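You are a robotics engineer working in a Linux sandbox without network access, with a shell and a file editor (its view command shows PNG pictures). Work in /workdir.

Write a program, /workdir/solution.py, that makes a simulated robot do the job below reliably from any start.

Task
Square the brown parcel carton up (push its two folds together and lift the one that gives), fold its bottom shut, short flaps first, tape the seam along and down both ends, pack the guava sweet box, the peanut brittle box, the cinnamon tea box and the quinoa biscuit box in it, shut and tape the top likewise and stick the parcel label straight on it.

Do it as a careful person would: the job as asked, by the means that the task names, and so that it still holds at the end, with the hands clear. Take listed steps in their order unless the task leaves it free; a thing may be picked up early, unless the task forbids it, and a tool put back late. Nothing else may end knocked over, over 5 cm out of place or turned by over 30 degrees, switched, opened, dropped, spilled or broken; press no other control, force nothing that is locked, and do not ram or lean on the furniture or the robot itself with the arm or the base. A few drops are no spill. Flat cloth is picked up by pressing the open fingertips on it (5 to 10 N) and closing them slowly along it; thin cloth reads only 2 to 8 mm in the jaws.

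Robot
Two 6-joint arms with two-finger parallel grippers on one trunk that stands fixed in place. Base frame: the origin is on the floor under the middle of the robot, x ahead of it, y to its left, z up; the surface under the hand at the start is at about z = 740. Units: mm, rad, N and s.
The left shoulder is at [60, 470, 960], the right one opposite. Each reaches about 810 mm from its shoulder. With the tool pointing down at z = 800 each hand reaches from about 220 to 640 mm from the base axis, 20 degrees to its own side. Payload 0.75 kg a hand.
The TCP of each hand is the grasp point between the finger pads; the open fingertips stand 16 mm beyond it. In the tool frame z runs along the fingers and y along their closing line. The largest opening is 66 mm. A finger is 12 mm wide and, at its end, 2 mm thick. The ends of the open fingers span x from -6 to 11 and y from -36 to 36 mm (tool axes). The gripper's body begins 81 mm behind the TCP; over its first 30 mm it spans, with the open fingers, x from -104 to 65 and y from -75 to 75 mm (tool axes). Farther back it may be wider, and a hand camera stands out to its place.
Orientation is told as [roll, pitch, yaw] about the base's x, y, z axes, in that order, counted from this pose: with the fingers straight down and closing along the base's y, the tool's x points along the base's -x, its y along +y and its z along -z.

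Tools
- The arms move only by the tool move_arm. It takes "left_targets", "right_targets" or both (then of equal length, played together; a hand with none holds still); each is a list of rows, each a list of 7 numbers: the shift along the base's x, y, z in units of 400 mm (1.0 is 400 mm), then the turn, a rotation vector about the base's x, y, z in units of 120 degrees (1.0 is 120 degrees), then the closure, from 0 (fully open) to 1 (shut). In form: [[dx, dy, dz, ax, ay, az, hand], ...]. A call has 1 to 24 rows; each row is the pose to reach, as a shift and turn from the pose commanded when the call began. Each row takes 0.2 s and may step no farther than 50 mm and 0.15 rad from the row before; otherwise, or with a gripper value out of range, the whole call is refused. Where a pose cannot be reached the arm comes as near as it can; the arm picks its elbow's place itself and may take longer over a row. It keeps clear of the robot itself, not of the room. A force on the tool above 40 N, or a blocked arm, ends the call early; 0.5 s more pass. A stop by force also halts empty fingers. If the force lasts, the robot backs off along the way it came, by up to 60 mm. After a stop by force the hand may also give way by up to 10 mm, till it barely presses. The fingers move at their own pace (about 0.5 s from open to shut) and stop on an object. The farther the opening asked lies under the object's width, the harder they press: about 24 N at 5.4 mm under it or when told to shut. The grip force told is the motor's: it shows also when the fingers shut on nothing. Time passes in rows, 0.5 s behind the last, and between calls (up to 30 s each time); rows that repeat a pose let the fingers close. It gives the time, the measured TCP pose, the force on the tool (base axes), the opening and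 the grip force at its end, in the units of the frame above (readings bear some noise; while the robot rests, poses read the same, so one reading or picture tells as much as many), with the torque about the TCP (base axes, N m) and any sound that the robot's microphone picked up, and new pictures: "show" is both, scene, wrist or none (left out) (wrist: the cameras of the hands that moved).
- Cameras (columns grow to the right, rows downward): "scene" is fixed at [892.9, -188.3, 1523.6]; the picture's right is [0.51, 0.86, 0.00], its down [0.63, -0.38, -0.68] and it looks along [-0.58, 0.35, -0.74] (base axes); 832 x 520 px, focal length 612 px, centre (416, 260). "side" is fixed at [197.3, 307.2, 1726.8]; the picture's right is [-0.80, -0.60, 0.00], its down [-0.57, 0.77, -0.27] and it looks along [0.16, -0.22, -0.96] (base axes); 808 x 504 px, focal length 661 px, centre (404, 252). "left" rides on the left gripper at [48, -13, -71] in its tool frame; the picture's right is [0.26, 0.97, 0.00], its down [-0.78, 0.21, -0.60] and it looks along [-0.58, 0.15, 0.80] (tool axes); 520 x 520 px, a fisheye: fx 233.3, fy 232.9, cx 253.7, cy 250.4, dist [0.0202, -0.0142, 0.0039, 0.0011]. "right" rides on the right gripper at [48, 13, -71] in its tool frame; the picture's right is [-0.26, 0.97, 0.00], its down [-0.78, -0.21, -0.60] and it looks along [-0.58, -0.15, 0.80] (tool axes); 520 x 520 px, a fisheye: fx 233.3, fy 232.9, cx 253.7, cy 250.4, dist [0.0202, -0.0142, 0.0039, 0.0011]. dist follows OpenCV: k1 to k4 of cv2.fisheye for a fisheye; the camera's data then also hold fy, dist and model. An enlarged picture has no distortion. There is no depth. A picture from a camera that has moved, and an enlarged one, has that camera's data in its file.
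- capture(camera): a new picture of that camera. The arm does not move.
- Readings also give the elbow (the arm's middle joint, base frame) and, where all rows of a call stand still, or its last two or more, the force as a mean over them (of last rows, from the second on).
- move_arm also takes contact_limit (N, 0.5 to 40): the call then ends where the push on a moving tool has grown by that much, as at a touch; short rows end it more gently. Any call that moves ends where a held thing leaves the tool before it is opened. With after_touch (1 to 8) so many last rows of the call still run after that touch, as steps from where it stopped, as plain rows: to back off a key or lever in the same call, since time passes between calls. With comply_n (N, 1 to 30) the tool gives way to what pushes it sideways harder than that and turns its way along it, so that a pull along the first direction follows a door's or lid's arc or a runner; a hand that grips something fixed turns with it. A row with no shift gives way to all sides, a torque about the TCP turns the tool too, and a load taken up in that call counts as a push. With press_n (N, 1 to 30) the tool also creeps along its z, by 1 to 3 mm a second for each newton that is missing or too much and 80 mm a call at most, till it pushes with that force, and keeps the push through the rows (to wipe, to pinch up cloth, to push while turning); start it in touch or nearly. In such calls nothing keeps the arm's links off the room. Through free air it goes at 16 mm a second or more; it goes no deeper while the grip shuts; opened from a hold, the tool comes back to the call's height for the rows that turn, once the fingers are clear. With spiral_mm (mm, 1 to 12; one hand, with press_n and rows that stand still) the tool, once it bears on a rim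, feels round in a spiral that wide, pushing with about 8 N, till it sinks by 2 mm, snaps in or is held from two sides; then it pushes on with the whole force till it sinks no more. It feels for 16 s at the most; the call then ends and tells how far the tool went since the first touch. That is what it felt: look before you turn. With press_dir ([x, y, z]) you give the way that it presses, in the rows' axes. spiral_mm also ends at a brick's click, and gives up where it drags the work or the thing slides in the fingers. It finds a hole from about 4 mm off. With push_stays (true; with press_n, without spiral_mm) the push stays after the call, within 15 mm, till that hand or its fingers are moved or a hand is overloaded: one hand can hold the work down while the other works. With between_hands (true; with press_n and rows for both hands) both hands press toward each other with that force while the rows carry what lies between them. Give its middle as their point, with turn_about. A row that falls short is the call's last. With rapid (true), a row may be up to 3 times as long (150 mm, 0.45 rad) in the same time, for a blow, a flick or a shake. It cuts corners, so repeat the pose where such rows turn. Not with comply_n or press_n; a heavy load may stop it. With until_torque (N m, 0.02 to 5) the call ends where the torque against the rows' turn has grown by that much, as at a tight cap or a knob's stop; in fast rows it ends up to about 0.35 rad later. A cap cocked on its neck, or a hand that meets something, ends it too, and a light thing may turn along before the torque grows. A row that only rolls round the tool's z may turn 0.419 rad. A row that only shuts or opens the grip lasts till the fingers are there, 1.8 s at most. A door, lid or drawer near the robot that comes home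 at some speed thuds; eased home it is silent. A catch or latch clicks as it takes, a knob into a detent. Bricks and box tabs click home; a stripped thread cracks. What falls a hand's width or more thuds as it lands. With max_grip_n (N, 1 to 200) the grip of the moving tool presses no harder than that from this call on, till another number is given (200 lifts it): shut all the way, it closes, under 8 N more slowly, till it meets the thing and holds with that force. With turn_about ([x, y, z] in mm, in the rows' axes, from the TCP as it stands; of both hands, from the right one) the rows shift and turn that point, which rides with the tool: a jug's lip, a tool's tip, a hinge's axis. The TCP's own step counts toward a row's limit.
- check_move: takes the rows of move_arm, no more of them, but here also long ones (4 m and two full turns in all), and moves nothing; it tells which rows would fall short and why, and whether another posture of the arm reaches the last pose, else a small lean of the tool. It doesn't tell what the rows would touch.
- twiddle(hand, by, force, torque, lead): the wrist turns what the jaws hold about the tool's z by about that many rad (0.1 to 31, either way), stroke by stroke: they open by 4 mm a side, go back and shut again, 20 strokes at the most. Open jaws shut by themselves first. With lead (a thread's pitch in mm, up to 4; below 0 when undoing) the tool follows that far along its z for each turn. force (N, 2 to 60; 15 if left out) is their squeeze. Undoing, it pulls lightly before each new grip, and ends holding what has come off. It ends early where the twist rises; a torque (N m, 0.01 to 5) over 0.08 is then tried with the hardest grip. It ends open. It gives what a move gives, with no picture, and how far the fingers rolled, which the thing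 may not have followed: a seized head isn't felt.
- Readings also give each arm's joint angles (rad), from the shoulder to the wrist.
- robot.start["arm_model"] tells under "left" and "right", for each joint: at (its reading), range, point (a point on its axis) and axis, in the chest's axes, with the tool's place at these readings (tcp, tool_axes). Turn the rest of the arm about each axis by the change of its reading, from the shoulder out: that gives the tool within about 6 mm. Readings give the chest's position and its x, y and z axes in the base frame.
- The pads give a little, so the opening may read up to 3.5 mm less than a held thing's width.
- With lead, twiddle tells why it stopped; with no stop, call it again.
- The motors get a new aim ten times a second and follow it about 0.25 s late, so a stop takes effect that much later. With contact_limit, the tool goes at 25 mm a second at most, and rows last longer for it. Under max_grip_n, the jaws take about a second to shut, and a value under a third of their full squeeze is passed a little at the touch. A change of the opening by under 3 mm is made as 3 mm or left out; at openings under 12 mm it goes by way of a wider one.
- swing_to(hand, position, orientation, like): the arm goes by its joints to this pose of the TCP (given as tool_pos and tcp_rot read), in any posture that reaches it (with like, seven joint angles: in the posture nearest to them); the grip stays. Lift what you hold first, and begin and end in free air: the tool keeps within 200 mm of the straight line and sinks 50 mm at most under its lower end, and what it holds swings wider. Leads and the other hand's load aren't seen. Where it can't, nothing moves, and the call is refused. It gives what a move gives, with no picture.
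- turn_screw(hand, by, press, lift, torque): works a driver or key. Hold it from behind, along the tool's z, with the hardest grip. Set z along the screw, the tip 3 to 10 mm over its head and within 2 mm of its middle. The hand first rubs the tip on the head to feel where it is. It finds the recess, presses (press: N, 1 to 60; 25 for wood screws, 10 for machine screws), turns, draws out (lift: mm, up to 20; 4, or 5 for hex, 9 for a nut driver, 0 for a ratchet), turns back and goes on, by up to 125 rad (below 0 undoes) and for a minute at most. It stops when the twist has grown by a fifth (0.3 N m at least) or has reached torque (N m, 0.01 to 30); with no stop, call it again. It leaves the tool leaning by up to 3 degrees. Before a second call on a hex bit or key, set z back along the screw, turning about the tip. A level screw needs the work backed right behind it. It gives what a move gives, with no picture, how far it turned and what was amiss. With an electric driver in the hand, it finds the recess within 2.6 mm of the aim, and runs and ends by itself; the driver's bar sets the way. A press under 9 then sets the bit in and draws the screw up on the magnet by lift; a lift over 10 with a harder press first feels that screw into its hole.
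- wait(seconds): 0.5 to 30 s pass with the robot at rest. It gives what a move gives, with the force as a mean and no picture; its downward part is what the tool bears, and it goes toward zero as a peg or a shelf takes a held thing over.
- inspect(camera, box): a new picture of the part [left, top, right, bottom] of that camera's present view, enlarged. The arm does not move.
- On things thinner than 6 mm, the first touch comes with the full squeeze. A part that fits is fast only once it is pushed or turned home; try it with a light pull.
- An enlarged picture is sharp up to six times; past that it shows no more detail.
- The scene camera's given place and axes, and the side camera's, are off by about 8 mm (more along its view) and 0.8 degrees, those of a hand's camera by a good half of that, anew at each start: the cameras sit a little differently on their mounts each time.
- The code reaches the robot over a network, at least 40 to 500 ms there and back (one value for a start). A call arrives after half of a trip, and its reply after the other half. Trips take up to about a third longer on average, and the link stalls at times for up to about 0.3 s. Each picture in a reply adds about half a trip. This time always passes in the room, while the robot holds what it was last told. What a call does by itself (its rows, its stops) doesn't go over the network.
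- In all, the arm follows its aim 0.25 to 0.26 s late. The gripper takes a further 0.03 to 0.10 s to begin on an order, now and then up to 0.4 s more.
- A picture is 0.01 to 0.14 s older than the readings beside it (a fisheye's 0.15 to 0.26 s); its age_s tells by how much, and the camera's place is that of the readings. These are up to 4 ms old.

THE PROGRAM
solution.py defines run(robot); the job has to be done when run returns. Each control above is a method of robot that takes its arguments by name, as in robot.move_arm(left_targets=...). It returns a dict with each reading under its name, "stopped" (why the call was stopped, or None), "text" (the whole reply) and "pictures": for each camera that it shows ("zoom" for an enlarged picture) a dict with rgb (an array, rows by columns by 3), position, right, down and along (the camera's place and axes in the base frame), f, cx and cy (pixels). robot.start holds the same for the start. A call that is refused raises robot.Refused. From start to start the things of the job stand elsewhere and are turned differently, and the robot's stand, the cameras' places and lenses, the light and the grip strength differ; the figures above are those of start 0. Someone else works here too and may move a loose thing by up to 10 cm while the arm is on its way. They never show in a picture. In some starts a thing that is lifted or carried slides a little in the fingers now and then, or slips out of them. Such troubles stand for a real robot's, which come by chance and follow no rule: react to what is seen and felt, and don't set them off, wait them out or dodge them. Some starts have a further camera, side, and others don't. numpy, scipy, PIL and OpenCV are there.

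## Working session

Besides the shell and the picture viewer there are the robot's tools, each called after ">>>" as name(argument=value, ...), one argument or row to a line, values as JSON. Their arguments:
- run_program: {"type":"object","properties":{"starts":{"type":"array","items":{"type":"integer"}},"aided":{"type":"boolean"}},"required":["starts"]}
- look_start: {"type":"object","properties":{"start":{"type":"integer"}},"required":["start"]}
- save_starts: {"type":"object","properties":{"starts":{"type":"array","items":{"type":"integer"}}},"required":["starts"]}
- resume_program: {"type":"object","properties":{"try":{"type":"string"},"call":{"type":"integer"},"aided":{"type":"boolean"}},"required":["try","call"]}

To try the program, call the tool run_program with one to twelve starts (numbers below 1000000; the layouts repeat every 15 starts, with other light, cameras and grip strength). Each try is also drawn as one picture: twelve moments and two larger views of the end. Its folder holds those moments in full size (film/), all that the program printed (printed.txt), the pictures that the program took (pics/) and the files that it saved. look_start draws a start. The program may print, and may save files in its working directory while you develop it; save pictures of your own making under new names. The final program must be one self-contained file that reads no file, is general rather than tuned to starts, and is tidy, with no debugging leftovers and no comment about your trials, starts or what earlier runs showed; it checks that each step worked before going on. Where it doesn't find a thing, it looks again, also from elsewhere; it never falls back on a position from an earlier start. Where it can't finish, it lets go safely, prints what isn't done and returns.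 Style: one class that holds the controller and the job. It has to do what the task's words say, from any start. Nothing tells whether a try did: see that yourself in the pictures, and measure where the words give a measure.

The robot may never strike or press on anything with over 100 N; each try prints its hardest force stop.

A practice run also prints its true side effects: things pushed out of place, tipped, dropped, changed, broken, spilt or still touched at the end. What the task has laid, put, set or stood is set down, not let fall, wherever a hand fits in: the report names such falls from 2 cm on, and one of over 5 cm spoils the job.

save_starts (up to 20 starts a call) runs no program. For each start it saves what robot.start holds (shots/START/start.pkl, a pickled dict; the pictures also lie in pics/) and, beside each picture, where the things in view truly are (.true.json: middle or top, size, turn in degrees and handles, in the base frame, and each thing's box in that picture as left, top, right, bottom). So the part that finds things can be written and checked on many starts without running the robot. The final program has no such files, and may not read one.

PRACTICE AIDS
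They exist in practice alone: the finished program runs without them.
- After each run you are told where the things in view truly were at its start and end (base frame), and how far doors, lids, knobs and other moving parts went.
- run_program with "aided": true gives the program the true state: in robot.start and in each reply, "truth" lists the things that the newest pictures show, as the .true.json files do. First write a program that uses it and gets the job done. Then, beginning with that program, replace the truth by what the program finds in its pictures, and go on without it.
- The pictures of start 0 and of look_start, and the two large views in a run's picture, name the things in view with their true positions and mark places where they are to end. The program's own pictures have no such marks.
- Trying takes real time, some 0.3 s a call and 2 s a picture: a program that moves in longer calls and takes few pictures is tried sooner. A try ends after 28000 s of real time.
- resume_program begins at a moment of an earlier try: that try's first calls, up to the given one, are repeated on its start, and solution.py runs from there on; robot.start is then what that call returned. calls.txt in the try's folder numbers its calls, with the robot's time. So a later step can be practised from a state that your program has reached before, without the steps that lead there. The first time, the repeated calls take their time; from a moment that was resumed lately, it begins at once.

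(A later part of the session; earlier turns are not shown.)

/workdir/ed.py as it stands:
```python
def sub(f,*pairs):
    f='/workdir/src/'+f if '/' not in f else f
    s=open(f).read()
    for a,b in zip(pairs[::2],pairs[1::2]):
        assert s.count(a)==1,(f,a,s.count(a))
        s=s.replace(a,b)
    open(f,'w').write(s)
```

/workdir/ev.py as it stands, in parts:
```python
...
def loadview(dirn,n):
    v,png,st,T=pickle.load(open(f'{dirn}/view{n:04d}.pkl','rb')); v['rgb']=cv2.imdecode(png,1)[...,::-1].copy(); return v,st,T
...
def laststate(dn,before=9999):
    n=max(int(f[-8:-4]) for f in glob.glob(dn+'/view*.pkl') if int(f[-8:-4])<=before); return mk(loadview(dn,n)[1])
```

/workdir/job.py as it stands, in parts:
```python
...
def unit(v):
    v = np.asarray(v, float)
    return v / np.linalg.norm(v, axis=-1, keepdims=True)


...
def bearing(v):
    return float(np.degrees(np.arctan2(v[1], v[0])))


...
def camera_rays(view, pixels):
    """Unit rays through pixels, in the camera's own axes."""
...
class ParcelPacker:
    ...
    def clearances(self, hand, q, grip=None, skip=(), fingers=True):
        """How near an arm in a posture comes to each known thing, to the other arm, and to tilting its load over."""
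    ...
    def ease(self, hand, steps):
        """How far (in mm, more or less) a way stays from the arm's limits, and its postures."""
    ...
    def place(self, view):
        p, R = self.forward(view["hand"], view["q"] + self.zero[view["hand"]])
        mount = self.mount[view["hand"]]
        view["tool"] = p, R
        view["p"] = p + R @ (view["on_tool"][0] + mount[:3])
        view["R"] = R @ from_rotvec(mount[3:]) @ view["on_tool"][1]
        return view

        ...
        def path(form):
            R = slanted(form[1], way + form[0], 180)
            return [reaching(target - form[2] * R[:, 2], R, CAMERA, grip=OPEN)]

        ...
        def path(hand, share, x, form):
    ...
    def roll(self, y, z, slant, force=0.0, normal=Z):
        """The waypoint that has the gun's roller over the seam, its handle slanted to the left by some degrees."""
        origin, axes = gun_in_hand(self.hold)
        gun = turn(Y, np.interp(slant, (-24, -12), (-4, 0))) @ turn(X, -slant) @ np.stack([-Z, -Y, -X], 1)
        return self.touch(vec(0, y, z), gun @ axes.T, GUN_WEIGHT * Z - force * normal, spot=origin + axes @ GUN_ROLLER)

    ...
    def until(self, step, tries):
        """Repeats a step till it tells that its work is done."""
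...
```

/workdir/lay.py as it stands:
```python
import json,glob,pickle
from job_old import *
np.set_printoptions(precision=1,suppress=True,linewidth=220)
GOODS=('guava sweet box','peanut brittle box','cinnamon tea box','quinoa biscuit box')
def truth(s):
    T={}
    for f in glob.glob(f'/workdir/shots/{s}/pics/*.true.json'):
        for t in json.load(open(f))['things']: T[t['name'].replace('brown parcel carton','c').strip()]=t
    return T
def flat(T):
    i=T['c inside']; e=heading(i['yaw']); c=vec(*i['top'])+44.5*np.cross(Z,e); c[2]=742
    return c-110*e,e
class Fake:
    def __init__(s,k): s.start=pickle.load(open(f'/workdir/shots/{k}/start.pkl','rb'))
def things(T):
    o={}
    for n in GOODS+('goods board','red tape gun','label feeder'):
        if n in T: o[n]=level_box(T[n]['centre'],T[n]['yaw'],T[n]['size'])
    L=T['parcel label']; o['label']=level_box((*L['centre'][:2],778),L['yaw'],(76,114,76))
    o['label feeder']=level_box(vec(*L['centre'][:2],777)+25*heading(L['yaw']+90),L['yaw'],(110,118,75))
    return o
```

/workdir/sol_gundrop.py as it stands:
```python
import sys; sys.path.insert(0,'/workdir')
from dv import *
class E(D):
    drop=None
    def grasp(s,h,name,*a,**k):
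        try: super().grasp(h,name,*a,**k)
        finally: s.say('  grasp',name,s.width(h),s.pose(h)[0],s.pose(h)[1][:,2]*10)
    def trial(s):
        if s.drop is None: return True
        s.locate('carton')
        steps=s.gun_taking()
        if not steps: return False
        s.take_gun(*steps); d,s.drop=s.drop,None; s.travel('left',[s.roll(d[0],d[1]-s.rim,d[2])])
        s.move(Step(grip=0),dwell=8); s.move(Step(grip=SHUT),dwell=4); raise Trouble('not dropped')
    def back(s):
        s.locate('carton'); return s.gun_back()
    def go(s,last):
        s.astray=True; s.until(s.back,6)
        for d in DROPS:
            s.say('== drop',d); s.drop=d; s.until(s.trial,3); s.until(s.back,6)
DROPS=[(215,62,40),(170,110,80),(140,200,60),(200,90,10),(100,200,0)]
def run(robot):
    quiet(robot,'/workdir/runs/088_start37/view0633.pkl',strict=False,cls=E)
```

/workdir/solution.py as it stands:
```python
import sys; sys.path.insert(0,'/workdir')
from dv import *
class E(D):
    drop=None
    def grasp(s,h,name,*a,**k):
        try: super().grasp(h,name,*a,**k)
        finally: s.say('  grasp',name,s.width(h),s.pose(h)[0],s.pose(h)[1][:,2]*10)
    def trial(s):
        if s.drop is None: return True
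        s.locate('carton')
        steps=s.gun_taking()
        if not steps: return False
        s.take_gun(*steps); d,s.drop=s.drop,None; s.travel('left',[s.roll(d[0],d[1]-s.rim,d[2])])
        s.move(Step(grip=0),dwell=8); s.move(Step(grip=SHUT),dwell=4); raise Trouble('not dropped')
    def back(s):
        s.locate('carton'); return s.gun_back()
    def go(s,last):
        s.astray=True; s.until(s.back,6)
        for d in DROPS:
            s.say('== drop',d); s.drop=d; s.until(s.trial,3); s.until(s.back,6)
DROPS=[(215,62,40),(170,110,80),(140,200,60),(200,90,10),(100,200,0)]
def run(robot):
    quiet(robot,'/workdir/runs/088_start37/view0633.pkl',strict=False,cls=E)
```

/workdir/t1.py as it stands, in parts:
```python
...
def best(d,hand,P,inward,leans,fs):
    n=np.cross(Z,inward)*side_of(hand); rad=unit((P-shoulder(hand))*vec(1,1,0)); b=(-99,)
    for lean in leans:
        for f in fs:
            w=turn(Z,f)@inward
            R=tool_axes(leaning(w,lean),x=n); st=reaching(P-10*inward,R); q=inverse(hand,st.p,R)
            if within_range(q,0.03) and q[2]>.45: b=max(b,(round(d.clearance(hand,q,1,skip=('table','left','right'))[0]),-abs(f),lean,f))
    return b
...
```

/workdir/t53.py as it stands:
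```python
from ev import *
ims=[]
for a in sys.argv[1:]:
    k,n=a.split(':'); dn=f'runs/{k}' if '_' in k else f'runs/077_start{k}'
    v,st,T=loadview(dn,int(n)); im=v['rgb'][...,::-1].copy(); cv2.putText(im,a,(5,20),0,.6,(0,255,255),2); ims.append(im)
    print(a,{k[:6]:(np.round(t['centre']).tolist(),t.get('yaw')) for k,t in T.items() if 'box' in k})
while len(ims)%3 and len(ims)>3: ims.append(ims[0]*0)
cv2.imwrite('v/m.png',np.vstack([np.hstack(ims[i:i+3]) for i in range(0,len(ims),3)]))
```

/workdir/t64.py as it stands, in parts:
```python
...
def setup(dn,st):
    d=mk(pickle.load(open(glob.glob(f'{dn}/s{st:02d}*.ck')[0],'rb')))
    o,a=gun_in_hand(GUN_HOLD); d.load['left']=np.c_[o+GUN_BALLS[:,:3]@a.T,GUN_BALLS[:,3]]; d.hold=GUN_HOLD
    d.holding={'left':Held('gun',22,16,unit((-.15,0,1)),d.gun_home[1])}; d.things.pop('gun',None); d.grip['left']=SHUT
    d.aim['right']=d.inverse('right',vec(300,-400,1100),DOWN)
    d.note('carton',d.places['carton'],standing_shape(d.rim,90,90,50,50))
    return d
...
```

View /workdir/v/m.png

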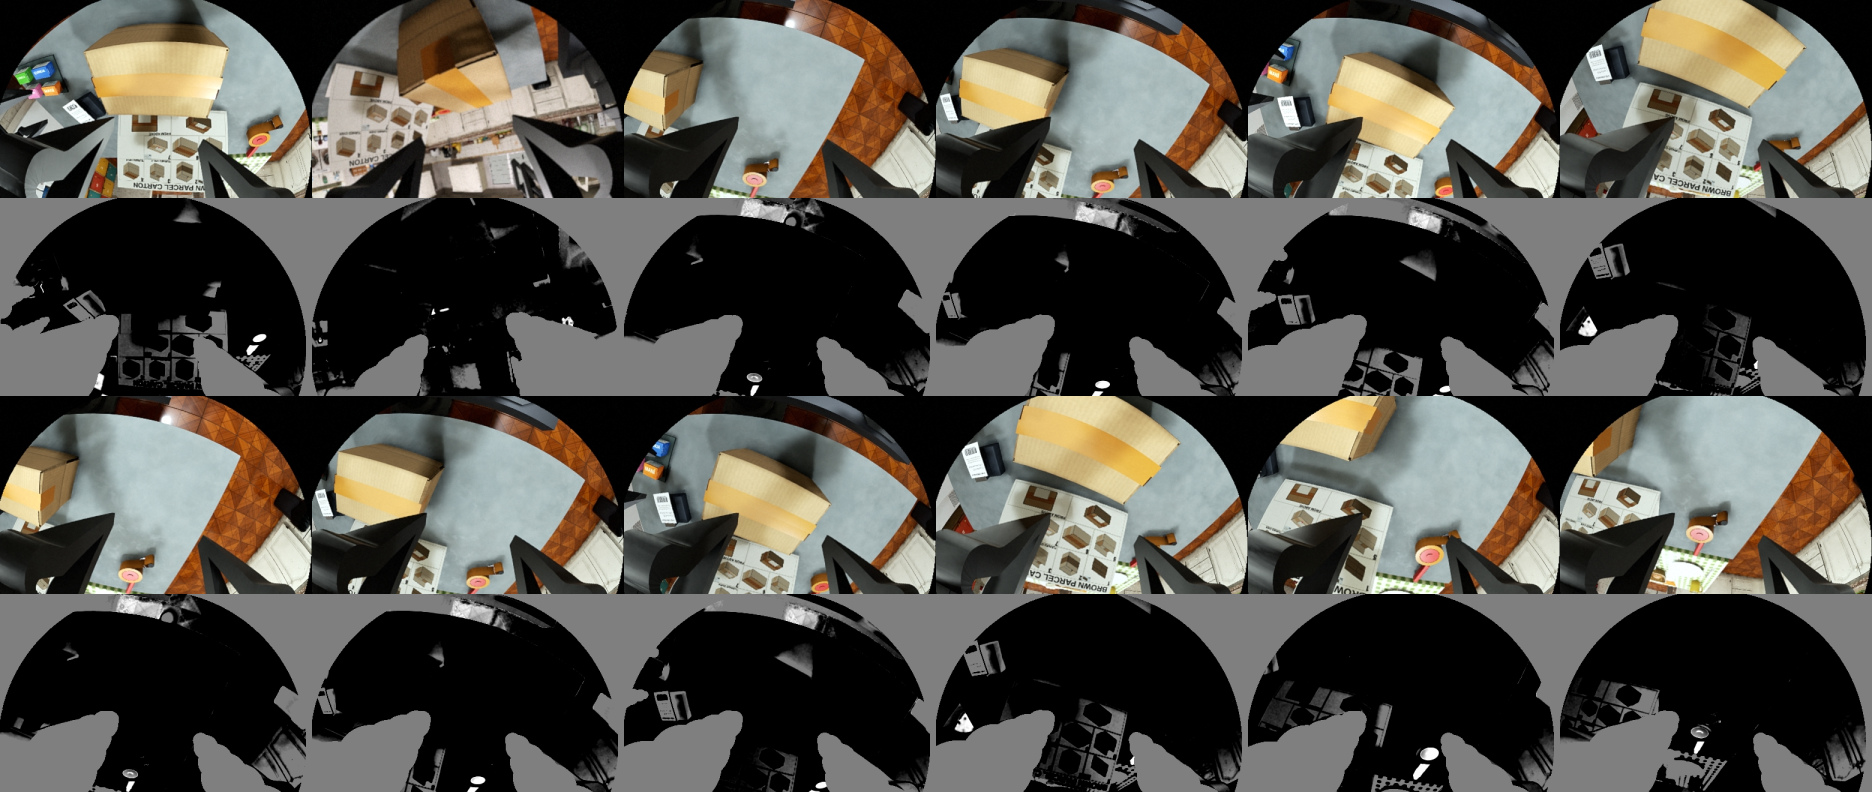

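```bash
cd /workdir && python3 - <<'E'
from ed import sub
sub('/workdir/sol_gundrop.py',"        s.astray=True; s.until(s.back,6)\n","","088_start37/view0633.pkl","077_start37/s08_329.ck",
"DROPS=[(215,62,40),(170,110,80),(140,200,60),(200,90,10),(100,200,0)]","DROPS=[(200,20,60),(215,62,40),(170,45,85),(95,195,75),(135,20,15),(60,200,85)]")
E
cp sol_gundrop.py solution.py; python3 - <<'E'
import sys; sys.path.insert(0,'/workdir')
from t64 import *
d=setup('/workdir/runs/085_start64',8)
for y,z,sl in [(200,20,60),(215,62,40),(170,45,85),(95,195,75),(135,20,15),(60,200,85)]:
    st=d.roll(y,z-d.rim,sl); m,w=d.ease('left',[st]); print(y,z,sl,st.p,round(m),w is not None and {k:int(v) for k,v in d.clearances('left',w[0]).items() if v<30})
E
```

```text
200 20 60 [493.5 607.5 886.7] 40 {'table': 3, 'tilt': -9}
215 62 40 [486.4 570.4 974.2] 40 {'tilt': 27}
170 45 85 [495.2 616.3 834.1] 36 {'table': 19, 'tilt': -67}
95 195 75 [ 478.9  531.4 1017.2] 40 {'carton': -35, 'tilt': -43}
135 20 15 [455.8 410.9 959.5] 40 {'table': 2, 'carton': -69}
60 200 85 [474.5 508.3 989.1] 40 {'carton': -44, 'tilt': -67}
```

```bash
cd /workdir && python3 - <<'E'
from ed import sub
sub('/workdir/sol_gundrop.py',"DROPS=[(200,20,60),(215,62,40),(170,45,85),(95,195,75),(135,20,15),(60,200,85)]","DROPS=[(200,25,60),(170,45,85),(100,250,80),(215,62,40),(205,30,20)]")
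E
cp sol_gundrop.py solution.py
```

```text
(no output)
```

>>> resume_program(
  try="077_start37",
  call=329,
  aided=true,
)

```text
start 37: the program ran to its end; ended at 1225 s after 245 calls; force stops 0; side effects: none; picture: runs/090_start37/film.png
truly, at the start (base frame, mm): brown parcel carton middle [376.0, 266.0, 742.0], turned -52.0 degrees; guava sweet box middle [370.0, -262.0, 768.0], turned 72.0 degrees; brown parcel carton inside top [340.0, 238.0, 818.0], turned -52.0 degrees; peanut brittle box middle [404.0, -156.0, 766.0], turned 72.0 degrees; cinnamon tea box middle [288.0, -236.0, 769.0], turned 72.0 degrees; quinoa biscuit box middle [322.0, -130.0, 767.0], turned 72.0 degrees; parcel label middle [526.0, -71.0, 815.0], turned -81.0 degrees; brown parcel carton left wall middle [354.0, 293.0, 748.0], turned to 2.0 degrees (shut 90.0, open 0.0); brown parcel carton left bottom flap middle [287.0, 241.0, 748.0], turned to 0.0 degrees (shut 90.0, open 0.0); brown parcel carton front bottom flap middle [306.0, 211.0, 742.0], turned to 0.0 degrees (shut 90.0, open 0.0); brown parcel carton left top flap middle [420.0, 346.0, 748.0], turned to 0.0 degrees (shut 90.0, open 0.0); brown parcel carton front top flap middle [445.0, 321.0, 742.0], turned to 0.0 degrees (shut 90.0, open 0.0); brown parcel carton back wall middle [468.0, 148.0, 751.0], turned to 178.0 degrees (shut 90.0, open 0.0); brown parcel carton back bottom flap middle [399.0, 93.0, 751.0], turned to 0.0 degrees (shut 90.0, open 0.0); brown parcel carton back top flap middle [538.0, 203.0, 751.0], turned to 0.0 degrees (shut 90.0, open 0.0); goods board middle [346.0, -196.0, 744.0], turned 72.0 degrees
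truly, at the end (base frame, mm): brown parcel carton middle [344.0, 280.0, 866.0], turned -101.0 degrees; guava sweet box middle [370.0, -262.0, 768.0], turned 72.0 degrees; brown parcel carton inside top [419.0, 265.0, 911.0], turned -101.0 degrees; peanut brittle box middle [404.0, -156.0, 766.0], turned 72.0 degrees; cinnamon tea box middle [288.0, -236.0, 769.0], turned 72.0 degrees; quinoa biscuit box middle [322.0, -130.0, 767.0], turned 72.0 degrees; parcel label middle [526.0, -71.0, 815.0], turned -81.0 degrees; brown parcel carton right bottom flap middle [405.0, 191.0, 913.0], turned to 90.0 degrees (shut 90.0, open 0.0); brown parcel carton back bottom flap middle [456.0, 254.0, 917.0], turned to 90.2 degrees (shut 90.0, open 0.0); brown parcel carton right wall middle [397.0, 153.0, 866.0], turned to 88.6 degrees (shut 90.0, open 0.0); brown parcel carton left bottom flap middle [432.0, 336.0, 913.0], turned to 90.0 degrees (shut 90.0, open 0.0); brown parcel carton back wall middle [494.0, 247.0, 866.0], turned to 91.4 degrees (shut 90.0, open 0.0); brown parcel carton front bottom flap middle [381.0, 272.0, 917.0], turned to 90.3 degrees (shut 90.0, open 0.0); brown parcel carton left wall middle [441.0, 373.0, 866.0], turned to 88.6 degrees (shut 90.0, open 0.0); brown parcel carton right top flap middle [397.0, 153.0, 782.0], turned to 0.0 degrees (shut 90.0, open 0.0); red tape gun middle [555.0, 384.0, 789.0], turned 122.0 degrees
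truly, parts that move: brown parcel carton left wall turns from 90 (shut) to 0 (open) degrees: 2 at the start, 2 to 88.6 on the way, 88.6 at the end; brown parcel carton left bottom flap turns from 90 (shut) to 0 (open) degrees: 0 at the start, 0 to 90 on the way, 90 at the end; brown parcel carton front bottom flap turns from 90 (shut) to 0 (open) degrees: 0 at the start, 0 to 90.3 on the way, 90.3 at the end; brown parcel carton left top flap turns from 90 (shut) to 0 (open) degrees: 0 at the start, 0 to 0 on the way, 0 at the end; brown parcel carton front top flap turns from 90 (shut) to 0 (open) degrees: 0 at the start, -0.2 to 0 on the way, -0.2 at the end; brown parcel carton back wall turns from 90 (shut) to 0 (open) degrees: 178 at the start, 91.4 to 178 on the way, 91.4 at the end; brown parcel carton back bottom flap turns from 90 (shut) to 0 (open) degrees: 0 at the start, 0 to 90.2 on the way, 90.2 at the end; brown parcel carton back top flap turns from 90 (shut) to 0 (open) degrees: 0 at the start, 0 to 0 on the way, 0 at the end
 348 TROUBLE not dropped [('trial', 14)]
 384 TROUBLE not dropped [('trial', 14)]
 420 TROUBLE the gun has slipped from the left hand [('trial', 14), ('move', 494), ('play_all', 500)]
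 442 TROUBLE the left hand has no room at the tape gun [('back', 16), ('gun_back', 1514), ('gun_taking', 1495)]
 464 TROUBLE the left hand has no room at the tape gun [('back', 16), ('gun_back', 1514), ('gun_taking', 1495)]
 486 TROUBLE the left hand has no room at the tape gun [('back', 16), ('gun_back', 1514), ('gun_taking', 1495)]
 508 TROUBLE the left hand has no room at the tape gun [('back', 16), ('gun_back', 1514), ('gun_taking', 1495)]
 530 TROUBLE the left hand has no room at the tape gun [('back', 16), ('gun_back', 1514), ('gun_taking', 1495)]
 552 TROUBLE the left hand has no room at the tape gun [('back', 16), ('gun_back', 1514), ('gun_taking', 1495)]
 574 TROUBLE the left hand has no room at the tape gun [('back', 16), ('gun_back', 1514), ('gun_taking', 1495)]
RuntimeError: the left hand has no room at the tape gun
```

```bash
cd /workdir; grep -E "spot|lie |drop|grasp" runs/090_start37/log.txt | cut -c1-175 | head -20; grep -A3 " trial " runs/090_start37/moves.txt | head -8 | cut -c1-170;  ls runs/090_start37/film | head -20 | tr '\n' ' '; python3 t53.py 090_start37:438 090_start37:440 090_start37:442 > /dev/null
```

```text
 329 == drop (200, 25, 60)
 337   lie right [364.2 563.8  -0.2] ([361.0, 564.0, 769.0], [455.0, 579.0, 769.0], -1.0, 0)
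 342   grasp gun 21.8 [401.2 564.8 769.5] [ 6.7 -0.  -7.4]
 348 TROUBLE not dropped [('trial', 14)]
 365   lie right [364.2 563.8   0. ] ([360.0, 563.0, 769.0], [453.0, 579.0, 769.0], -1.0, 0)
 365 == drop (170, 45, 85)
 373   lie right [362.8 563.8  -0.8] ([360.0, 563.0, 769.0], [453.0, 579.0, 769.0], -1.0, 0)
 378   grasp gun 21.8 [400.4 565.  769.8] [ 6.7 -0.1 -7.4]
 384 TROUBLE not dropped [('trial', 14)]
 401   lie right [355.2 560.5  -0.6] ([351.0, 560.0, 769.0], [445.0, 577.0, 769.0], 0.0, 0)
 401 == drop (100, 250, 80)
 409   lie right [353.  560.5  -1.4] ([351.0, 560.0, 769.0], [445.0, 577.0, 769.0], 0.0, 0)
 414   grasp gun 21.8 [389.  561.2 768.8] [ 6.7 -0.1 -7.4]
 442   spot False [600.8 307.8 780.1] -58.6875 [ 24.2 -28.5] true ([604.0, 304.0, 772.0], [555.0, 384.0, 789.0], 122.0, 90)
 442   lie propped [601.  308.  -58.7] ([604.0, 304.0, 772.0], [555.0, 384.0, 789.0], 122.0, 90)
 464   spot False [599.8 307.8 781.1] -58.5 [ 25. -26.] true ([604.0, 304.0, 772.0], [555.0, 384.0, 789.0], 122.0, 90)
 464   lie propped [600.  308.  -58.5] ([604.0, 304.0, 772.0], [555.0, 384.0, 789.0], 122.0, 90)
 486   spot False [597.8 308.3 784.1] -57.75 [ 24.5 -23.5] true ([604.0, 304.0, 772.0], [555.0, 384.0, 789.0], 122.0, 90)
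 486   lie propped [598.  308.5 -57.8] ([604.0, 304.0, 772.0], [555.0, 384.0, 789.0], 122.0, 90)
 508   spot False [598.2 307.5 785.2] -58.3125 [ 27. -42.] true ([604.0, 304.0, 772.0], [555.0, 384.0, 789.0], 122.0, 90)
347 trial 14 | l [ 10.7 343.7 -29.7] lag [1.4 0.9 2.8] F [-1.6 -1.1 -0.4] w 66.1 
348 trial 14 | l [ 11.3 342.7 -30.5] lag [ 2.  -0.1  1.9] F [-1.2 -3.2  0.3] w 22.3 
349 travel 713 | l [-93.7 343.9 -38.6] lag [-1.4  0.2 -2.4] F [ 3.1  4.4 -0.8] w 22.0 
350 travel 713 | l [-80.9 290.6 -72.9] lag [-2.1 -0.3 -2. ] F [-0.5  0.3  0.2] w 21.8 
351 put_back 1875 | l [-80.3 289.7 -73.5] lag [-1.4 -1.2 -2.5] F [0.1 1.  0. ] w 21.8 
--
383 trial 14 | l [  9.8 349.8 -82.1] lag [ 0.6 -0.1  2. ] F [-2.2 -2.2  0. ] w 66.1 
384 trial 14 | l [ 10.4 349.9 -82.7] lag [ 1.2 -0.   1.4] F [-2.9 -5.3 -0.3] w 24.1 
00_759s.png 01_800s.png 02_843s.png 03_890s.png 04_938s.png 05_988s.png 06_988s.png 07_1043s.png 08_1100s.png 09_1159s.png 10_1221s.png 11_1225s.png 
```

View /workdir/v/m.png

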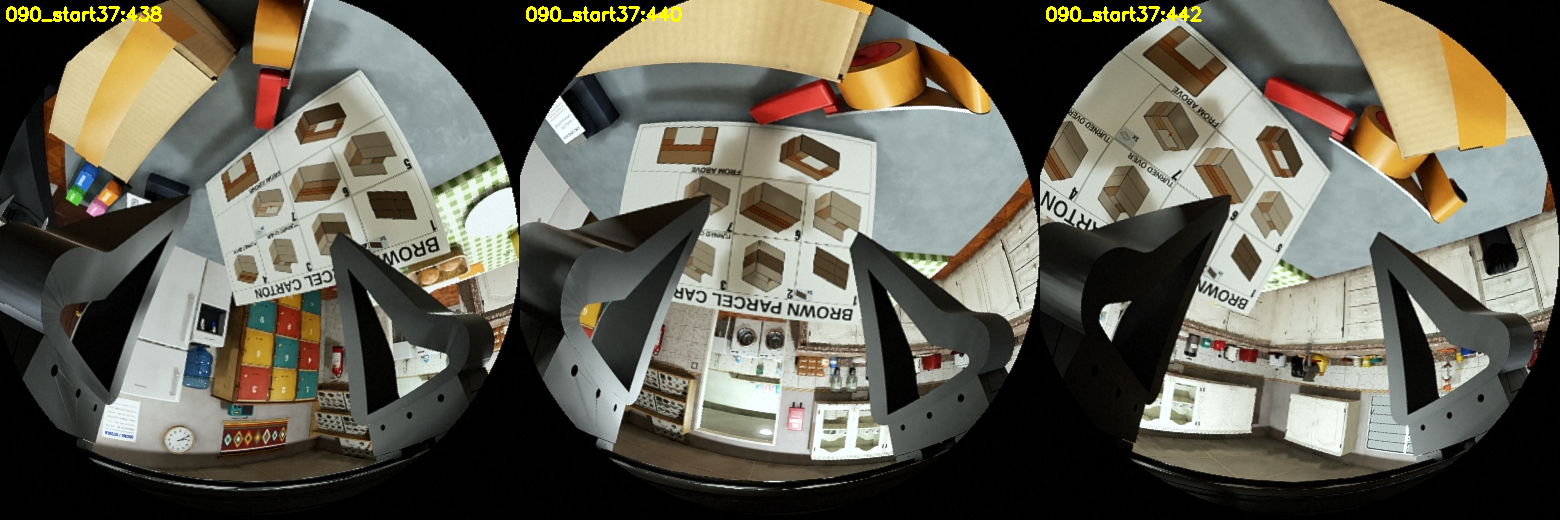

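```bash
cd /workdir && cat > t70.py <<'E'
from ev import *
sift=cv2.SIFT_create(1500)
def cloud(views):
    F=[]
    for v in views:
        g=cv2.resize(cv2.cvtColor(v['rgb'],cv2.COLOR_RGB2GRAY),None,fx=2,fy=2,interpolation=cv2.INTER_CUBIC); k,m=sift.detectAndCompute(g,None)
        F.append((camera_rays(v,(np.array([x.pt for x in k])-.75)/2)@v['R'].T,np.sqrt(m/m.sum(1,keepdims=True)),v['p']))
    P=[]
    for i,(a,ma,pa) in enumerate(F):
        for b,mb,pb in F[:i]:
            L=ma@mb.T; j=L.argmax(1); g=np.sqrt(np.maximum(2-2*np.partition(L,-2,axis=1)[:,-2:],1e-6)); ok=g[:,1]<.75*g[:,0]
            for u,w in zip(a[ok],b[j[ok]]):
                if u@w>.985: continue
                t=np.linalg.lstsq(np.c_[u,-w],pb-pa,rcond=None)[0]; x,y=pa+t[0]*u,pb+t[1]*w
                if min(t)>0 and np.linalg.norm(x-y)<3: P.append((x+y)/2)
    return np.array(P)
for dn in sorted(glob.glob('runs/085_*'))+[f'runs/077_start{k}' for k in(36,37,38)]:
    ns=sorted(int(f[-8:-4]) for f in glob.glob(dn+'/view*.pkl')); d=laststate(dn,200)
    V=[d.place(loadview(dn,n)[0]) for n in ns[:34]]; P=cloud([v for v in V if v['hand']=='left'][:16])
    P=P[(P[:,0]>590)&(P[:,0]<900)&(P[:,2]>760)&(P[:,2]<1100)&(P[:,1]>-100)&(P[:,1]<650)]; best=(0,)
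    for _ in range(400):
        a,b,c=P[np.random.choice(len(P),3,replace=False)]; n=np.cross(b-a,c-a)
        if np.linalg.norm(n)<500: continue
        n=unit(n); i=np.abs((P-a)@n)<4
        if abs(n[0])>.5 and i.sum()>best[0]: best=(i.sum(),n*np.sign(n[0]),i)
    _,n,i=best; c=P[i].mean(0); y=np.percentile(P[i][:,1],[1,99])
    print(int(dn[-2:])%15,len(P),best[0],'lean %.0f yaw %.0f'%(np.degrees(np.arcsin(-n[2])),bearing(n)),'y',y,'foot x',vec(*[c[0]-(n[1]*(yy-c[1])+n[2]*(TABLE-c[2]))/n[0] for yy in y]),'top %.0f'%P[i][:,2].max(),'keep %.0f'%(d.things['background'][0].centre[0]-300),flush=True)
E
timeout 550 python3 t70.py
```

```text
9 600 527 lean 30 yaw 3 y [ 60.3 407.7] foot x [671.6 655.4] top 995 keep 627
10 779 544 lean 30 yaw 7 y [ 92.  431.9] foot x [751.3 710.1] top 1002 keep 695
11 1184 1040 lean 30 yaw 1 y [105.  464.4] foot x [666.1 659.5] top 998 keep 625
12 760 595 lean 31 yaw 2 y [130.8 475.7] foot x [731.6 716.7] top 996 keep 683
13 260 155 lean 30 yaw 14 y [ 50.2 551.7] foot x [731.5 604.8] top 994 keep 661
14 1439 1214 lean 30 yaw 9 y [121.4 482.4] foot x [718.2 658.5] top 1001 keep 625
0 751 689 lean 30 yaw -1 y [ 30.  391.4] foot x [653.7 663.1] top 1004 keep 679
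1 714 605 lean 31 yaw -11 y [ 56.1 396. ] foot x [680.6 744.2] top 1001 keep 625
2 442 383 lean 30 yaw 3 y [ 97.9 441.7] foot x [671.8 650.8] top 1000 keep 625
3 895 793 lean 30 yaw -9 y [ 93.5 448.9] foot x [701.9 758.3] top 1005 keep 659
4 895 799 lean 30 yaw 0 y [150.9 495.8] foot x [674.9 672.2] top 1002 keep 657
5 999 898 lean 30 yaw 4 y [197.3 557.8] foot x [667.7 645. ] top 1002 keep 643
6 1085 976 lean 29 yaw 1 y [ 46.  378.6] foot x [655.6 649.5] top 1000 keep 632
7 845 770 lean 30 yaw -6 y [ 65.6 425.8] foot x [627.  662.1] top 1000 keep 652
8 795 672 lean 30 yaw 3 y [ 93.2 454.8] foot x [771.4 751.8] top 998 keep 706
```

```bash
cd /workdir; ls; wc -l src/*.py job.py
```

```text
__pycache__
ba.py
build.py
cal.pkl
dev.py
dry.py
dryall.sh
dv.py
dv_old.py
e1.py
ed.py
ev.py
fitK.py
fitk.py
fitk2.py
fitm.py
fr.pkl
getcal.py
jl.py
job.py
job_old.py
jt.py
kin.py
lay.py
lg.sh
matches.pkl
mont.py
pics
rect.py
rt.py
runs
shots
sol_086.py
sol_dev.py
sol_grip.py
sol_gundrop.py
solution.py
sq.py
sq2.py
sq3.py
sq4.py
src
src_075
src_077
src_085
src_old
src_old2
start0
su.py
t1.py
t10.py
t11.py
t12.py
t13.py
t14.py
t15.py
t16.py
t17.py
t18.py
t19.py
t2.py
t20.py
t21.py
t22.py
t22g.py
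t23.py
t24.py
t3.py
t30.py
t31.py
t4.py
t40.py
t41.py
t42.py
t43.py
t44.py
t45.py
t46.py
t47.py
t48.py
t49.py
t5.py
t50.py
t51.py
t52.py
t53.py
t54.py
t55.py
t56.py
t57.py
t58.py
t59.py
t6.py
t60.py
t61.py
t62.py
t63.py
t64.py
t65.py
t66.py
t67.py
t68.py
t69.py
t7.py
t70.py
t8.py
t9.py
topmap.py
tours.py
v
   313 src/00_head.py
   495 src/10_control.py
   188 src/15_sight.py
    41 src/20_survey.py
   334 src/30_carton.py
   245 src/40_tape.py
   226 src/50_pack.py
   127 src/60_run.py
  1969 job.py
  3938 total
```

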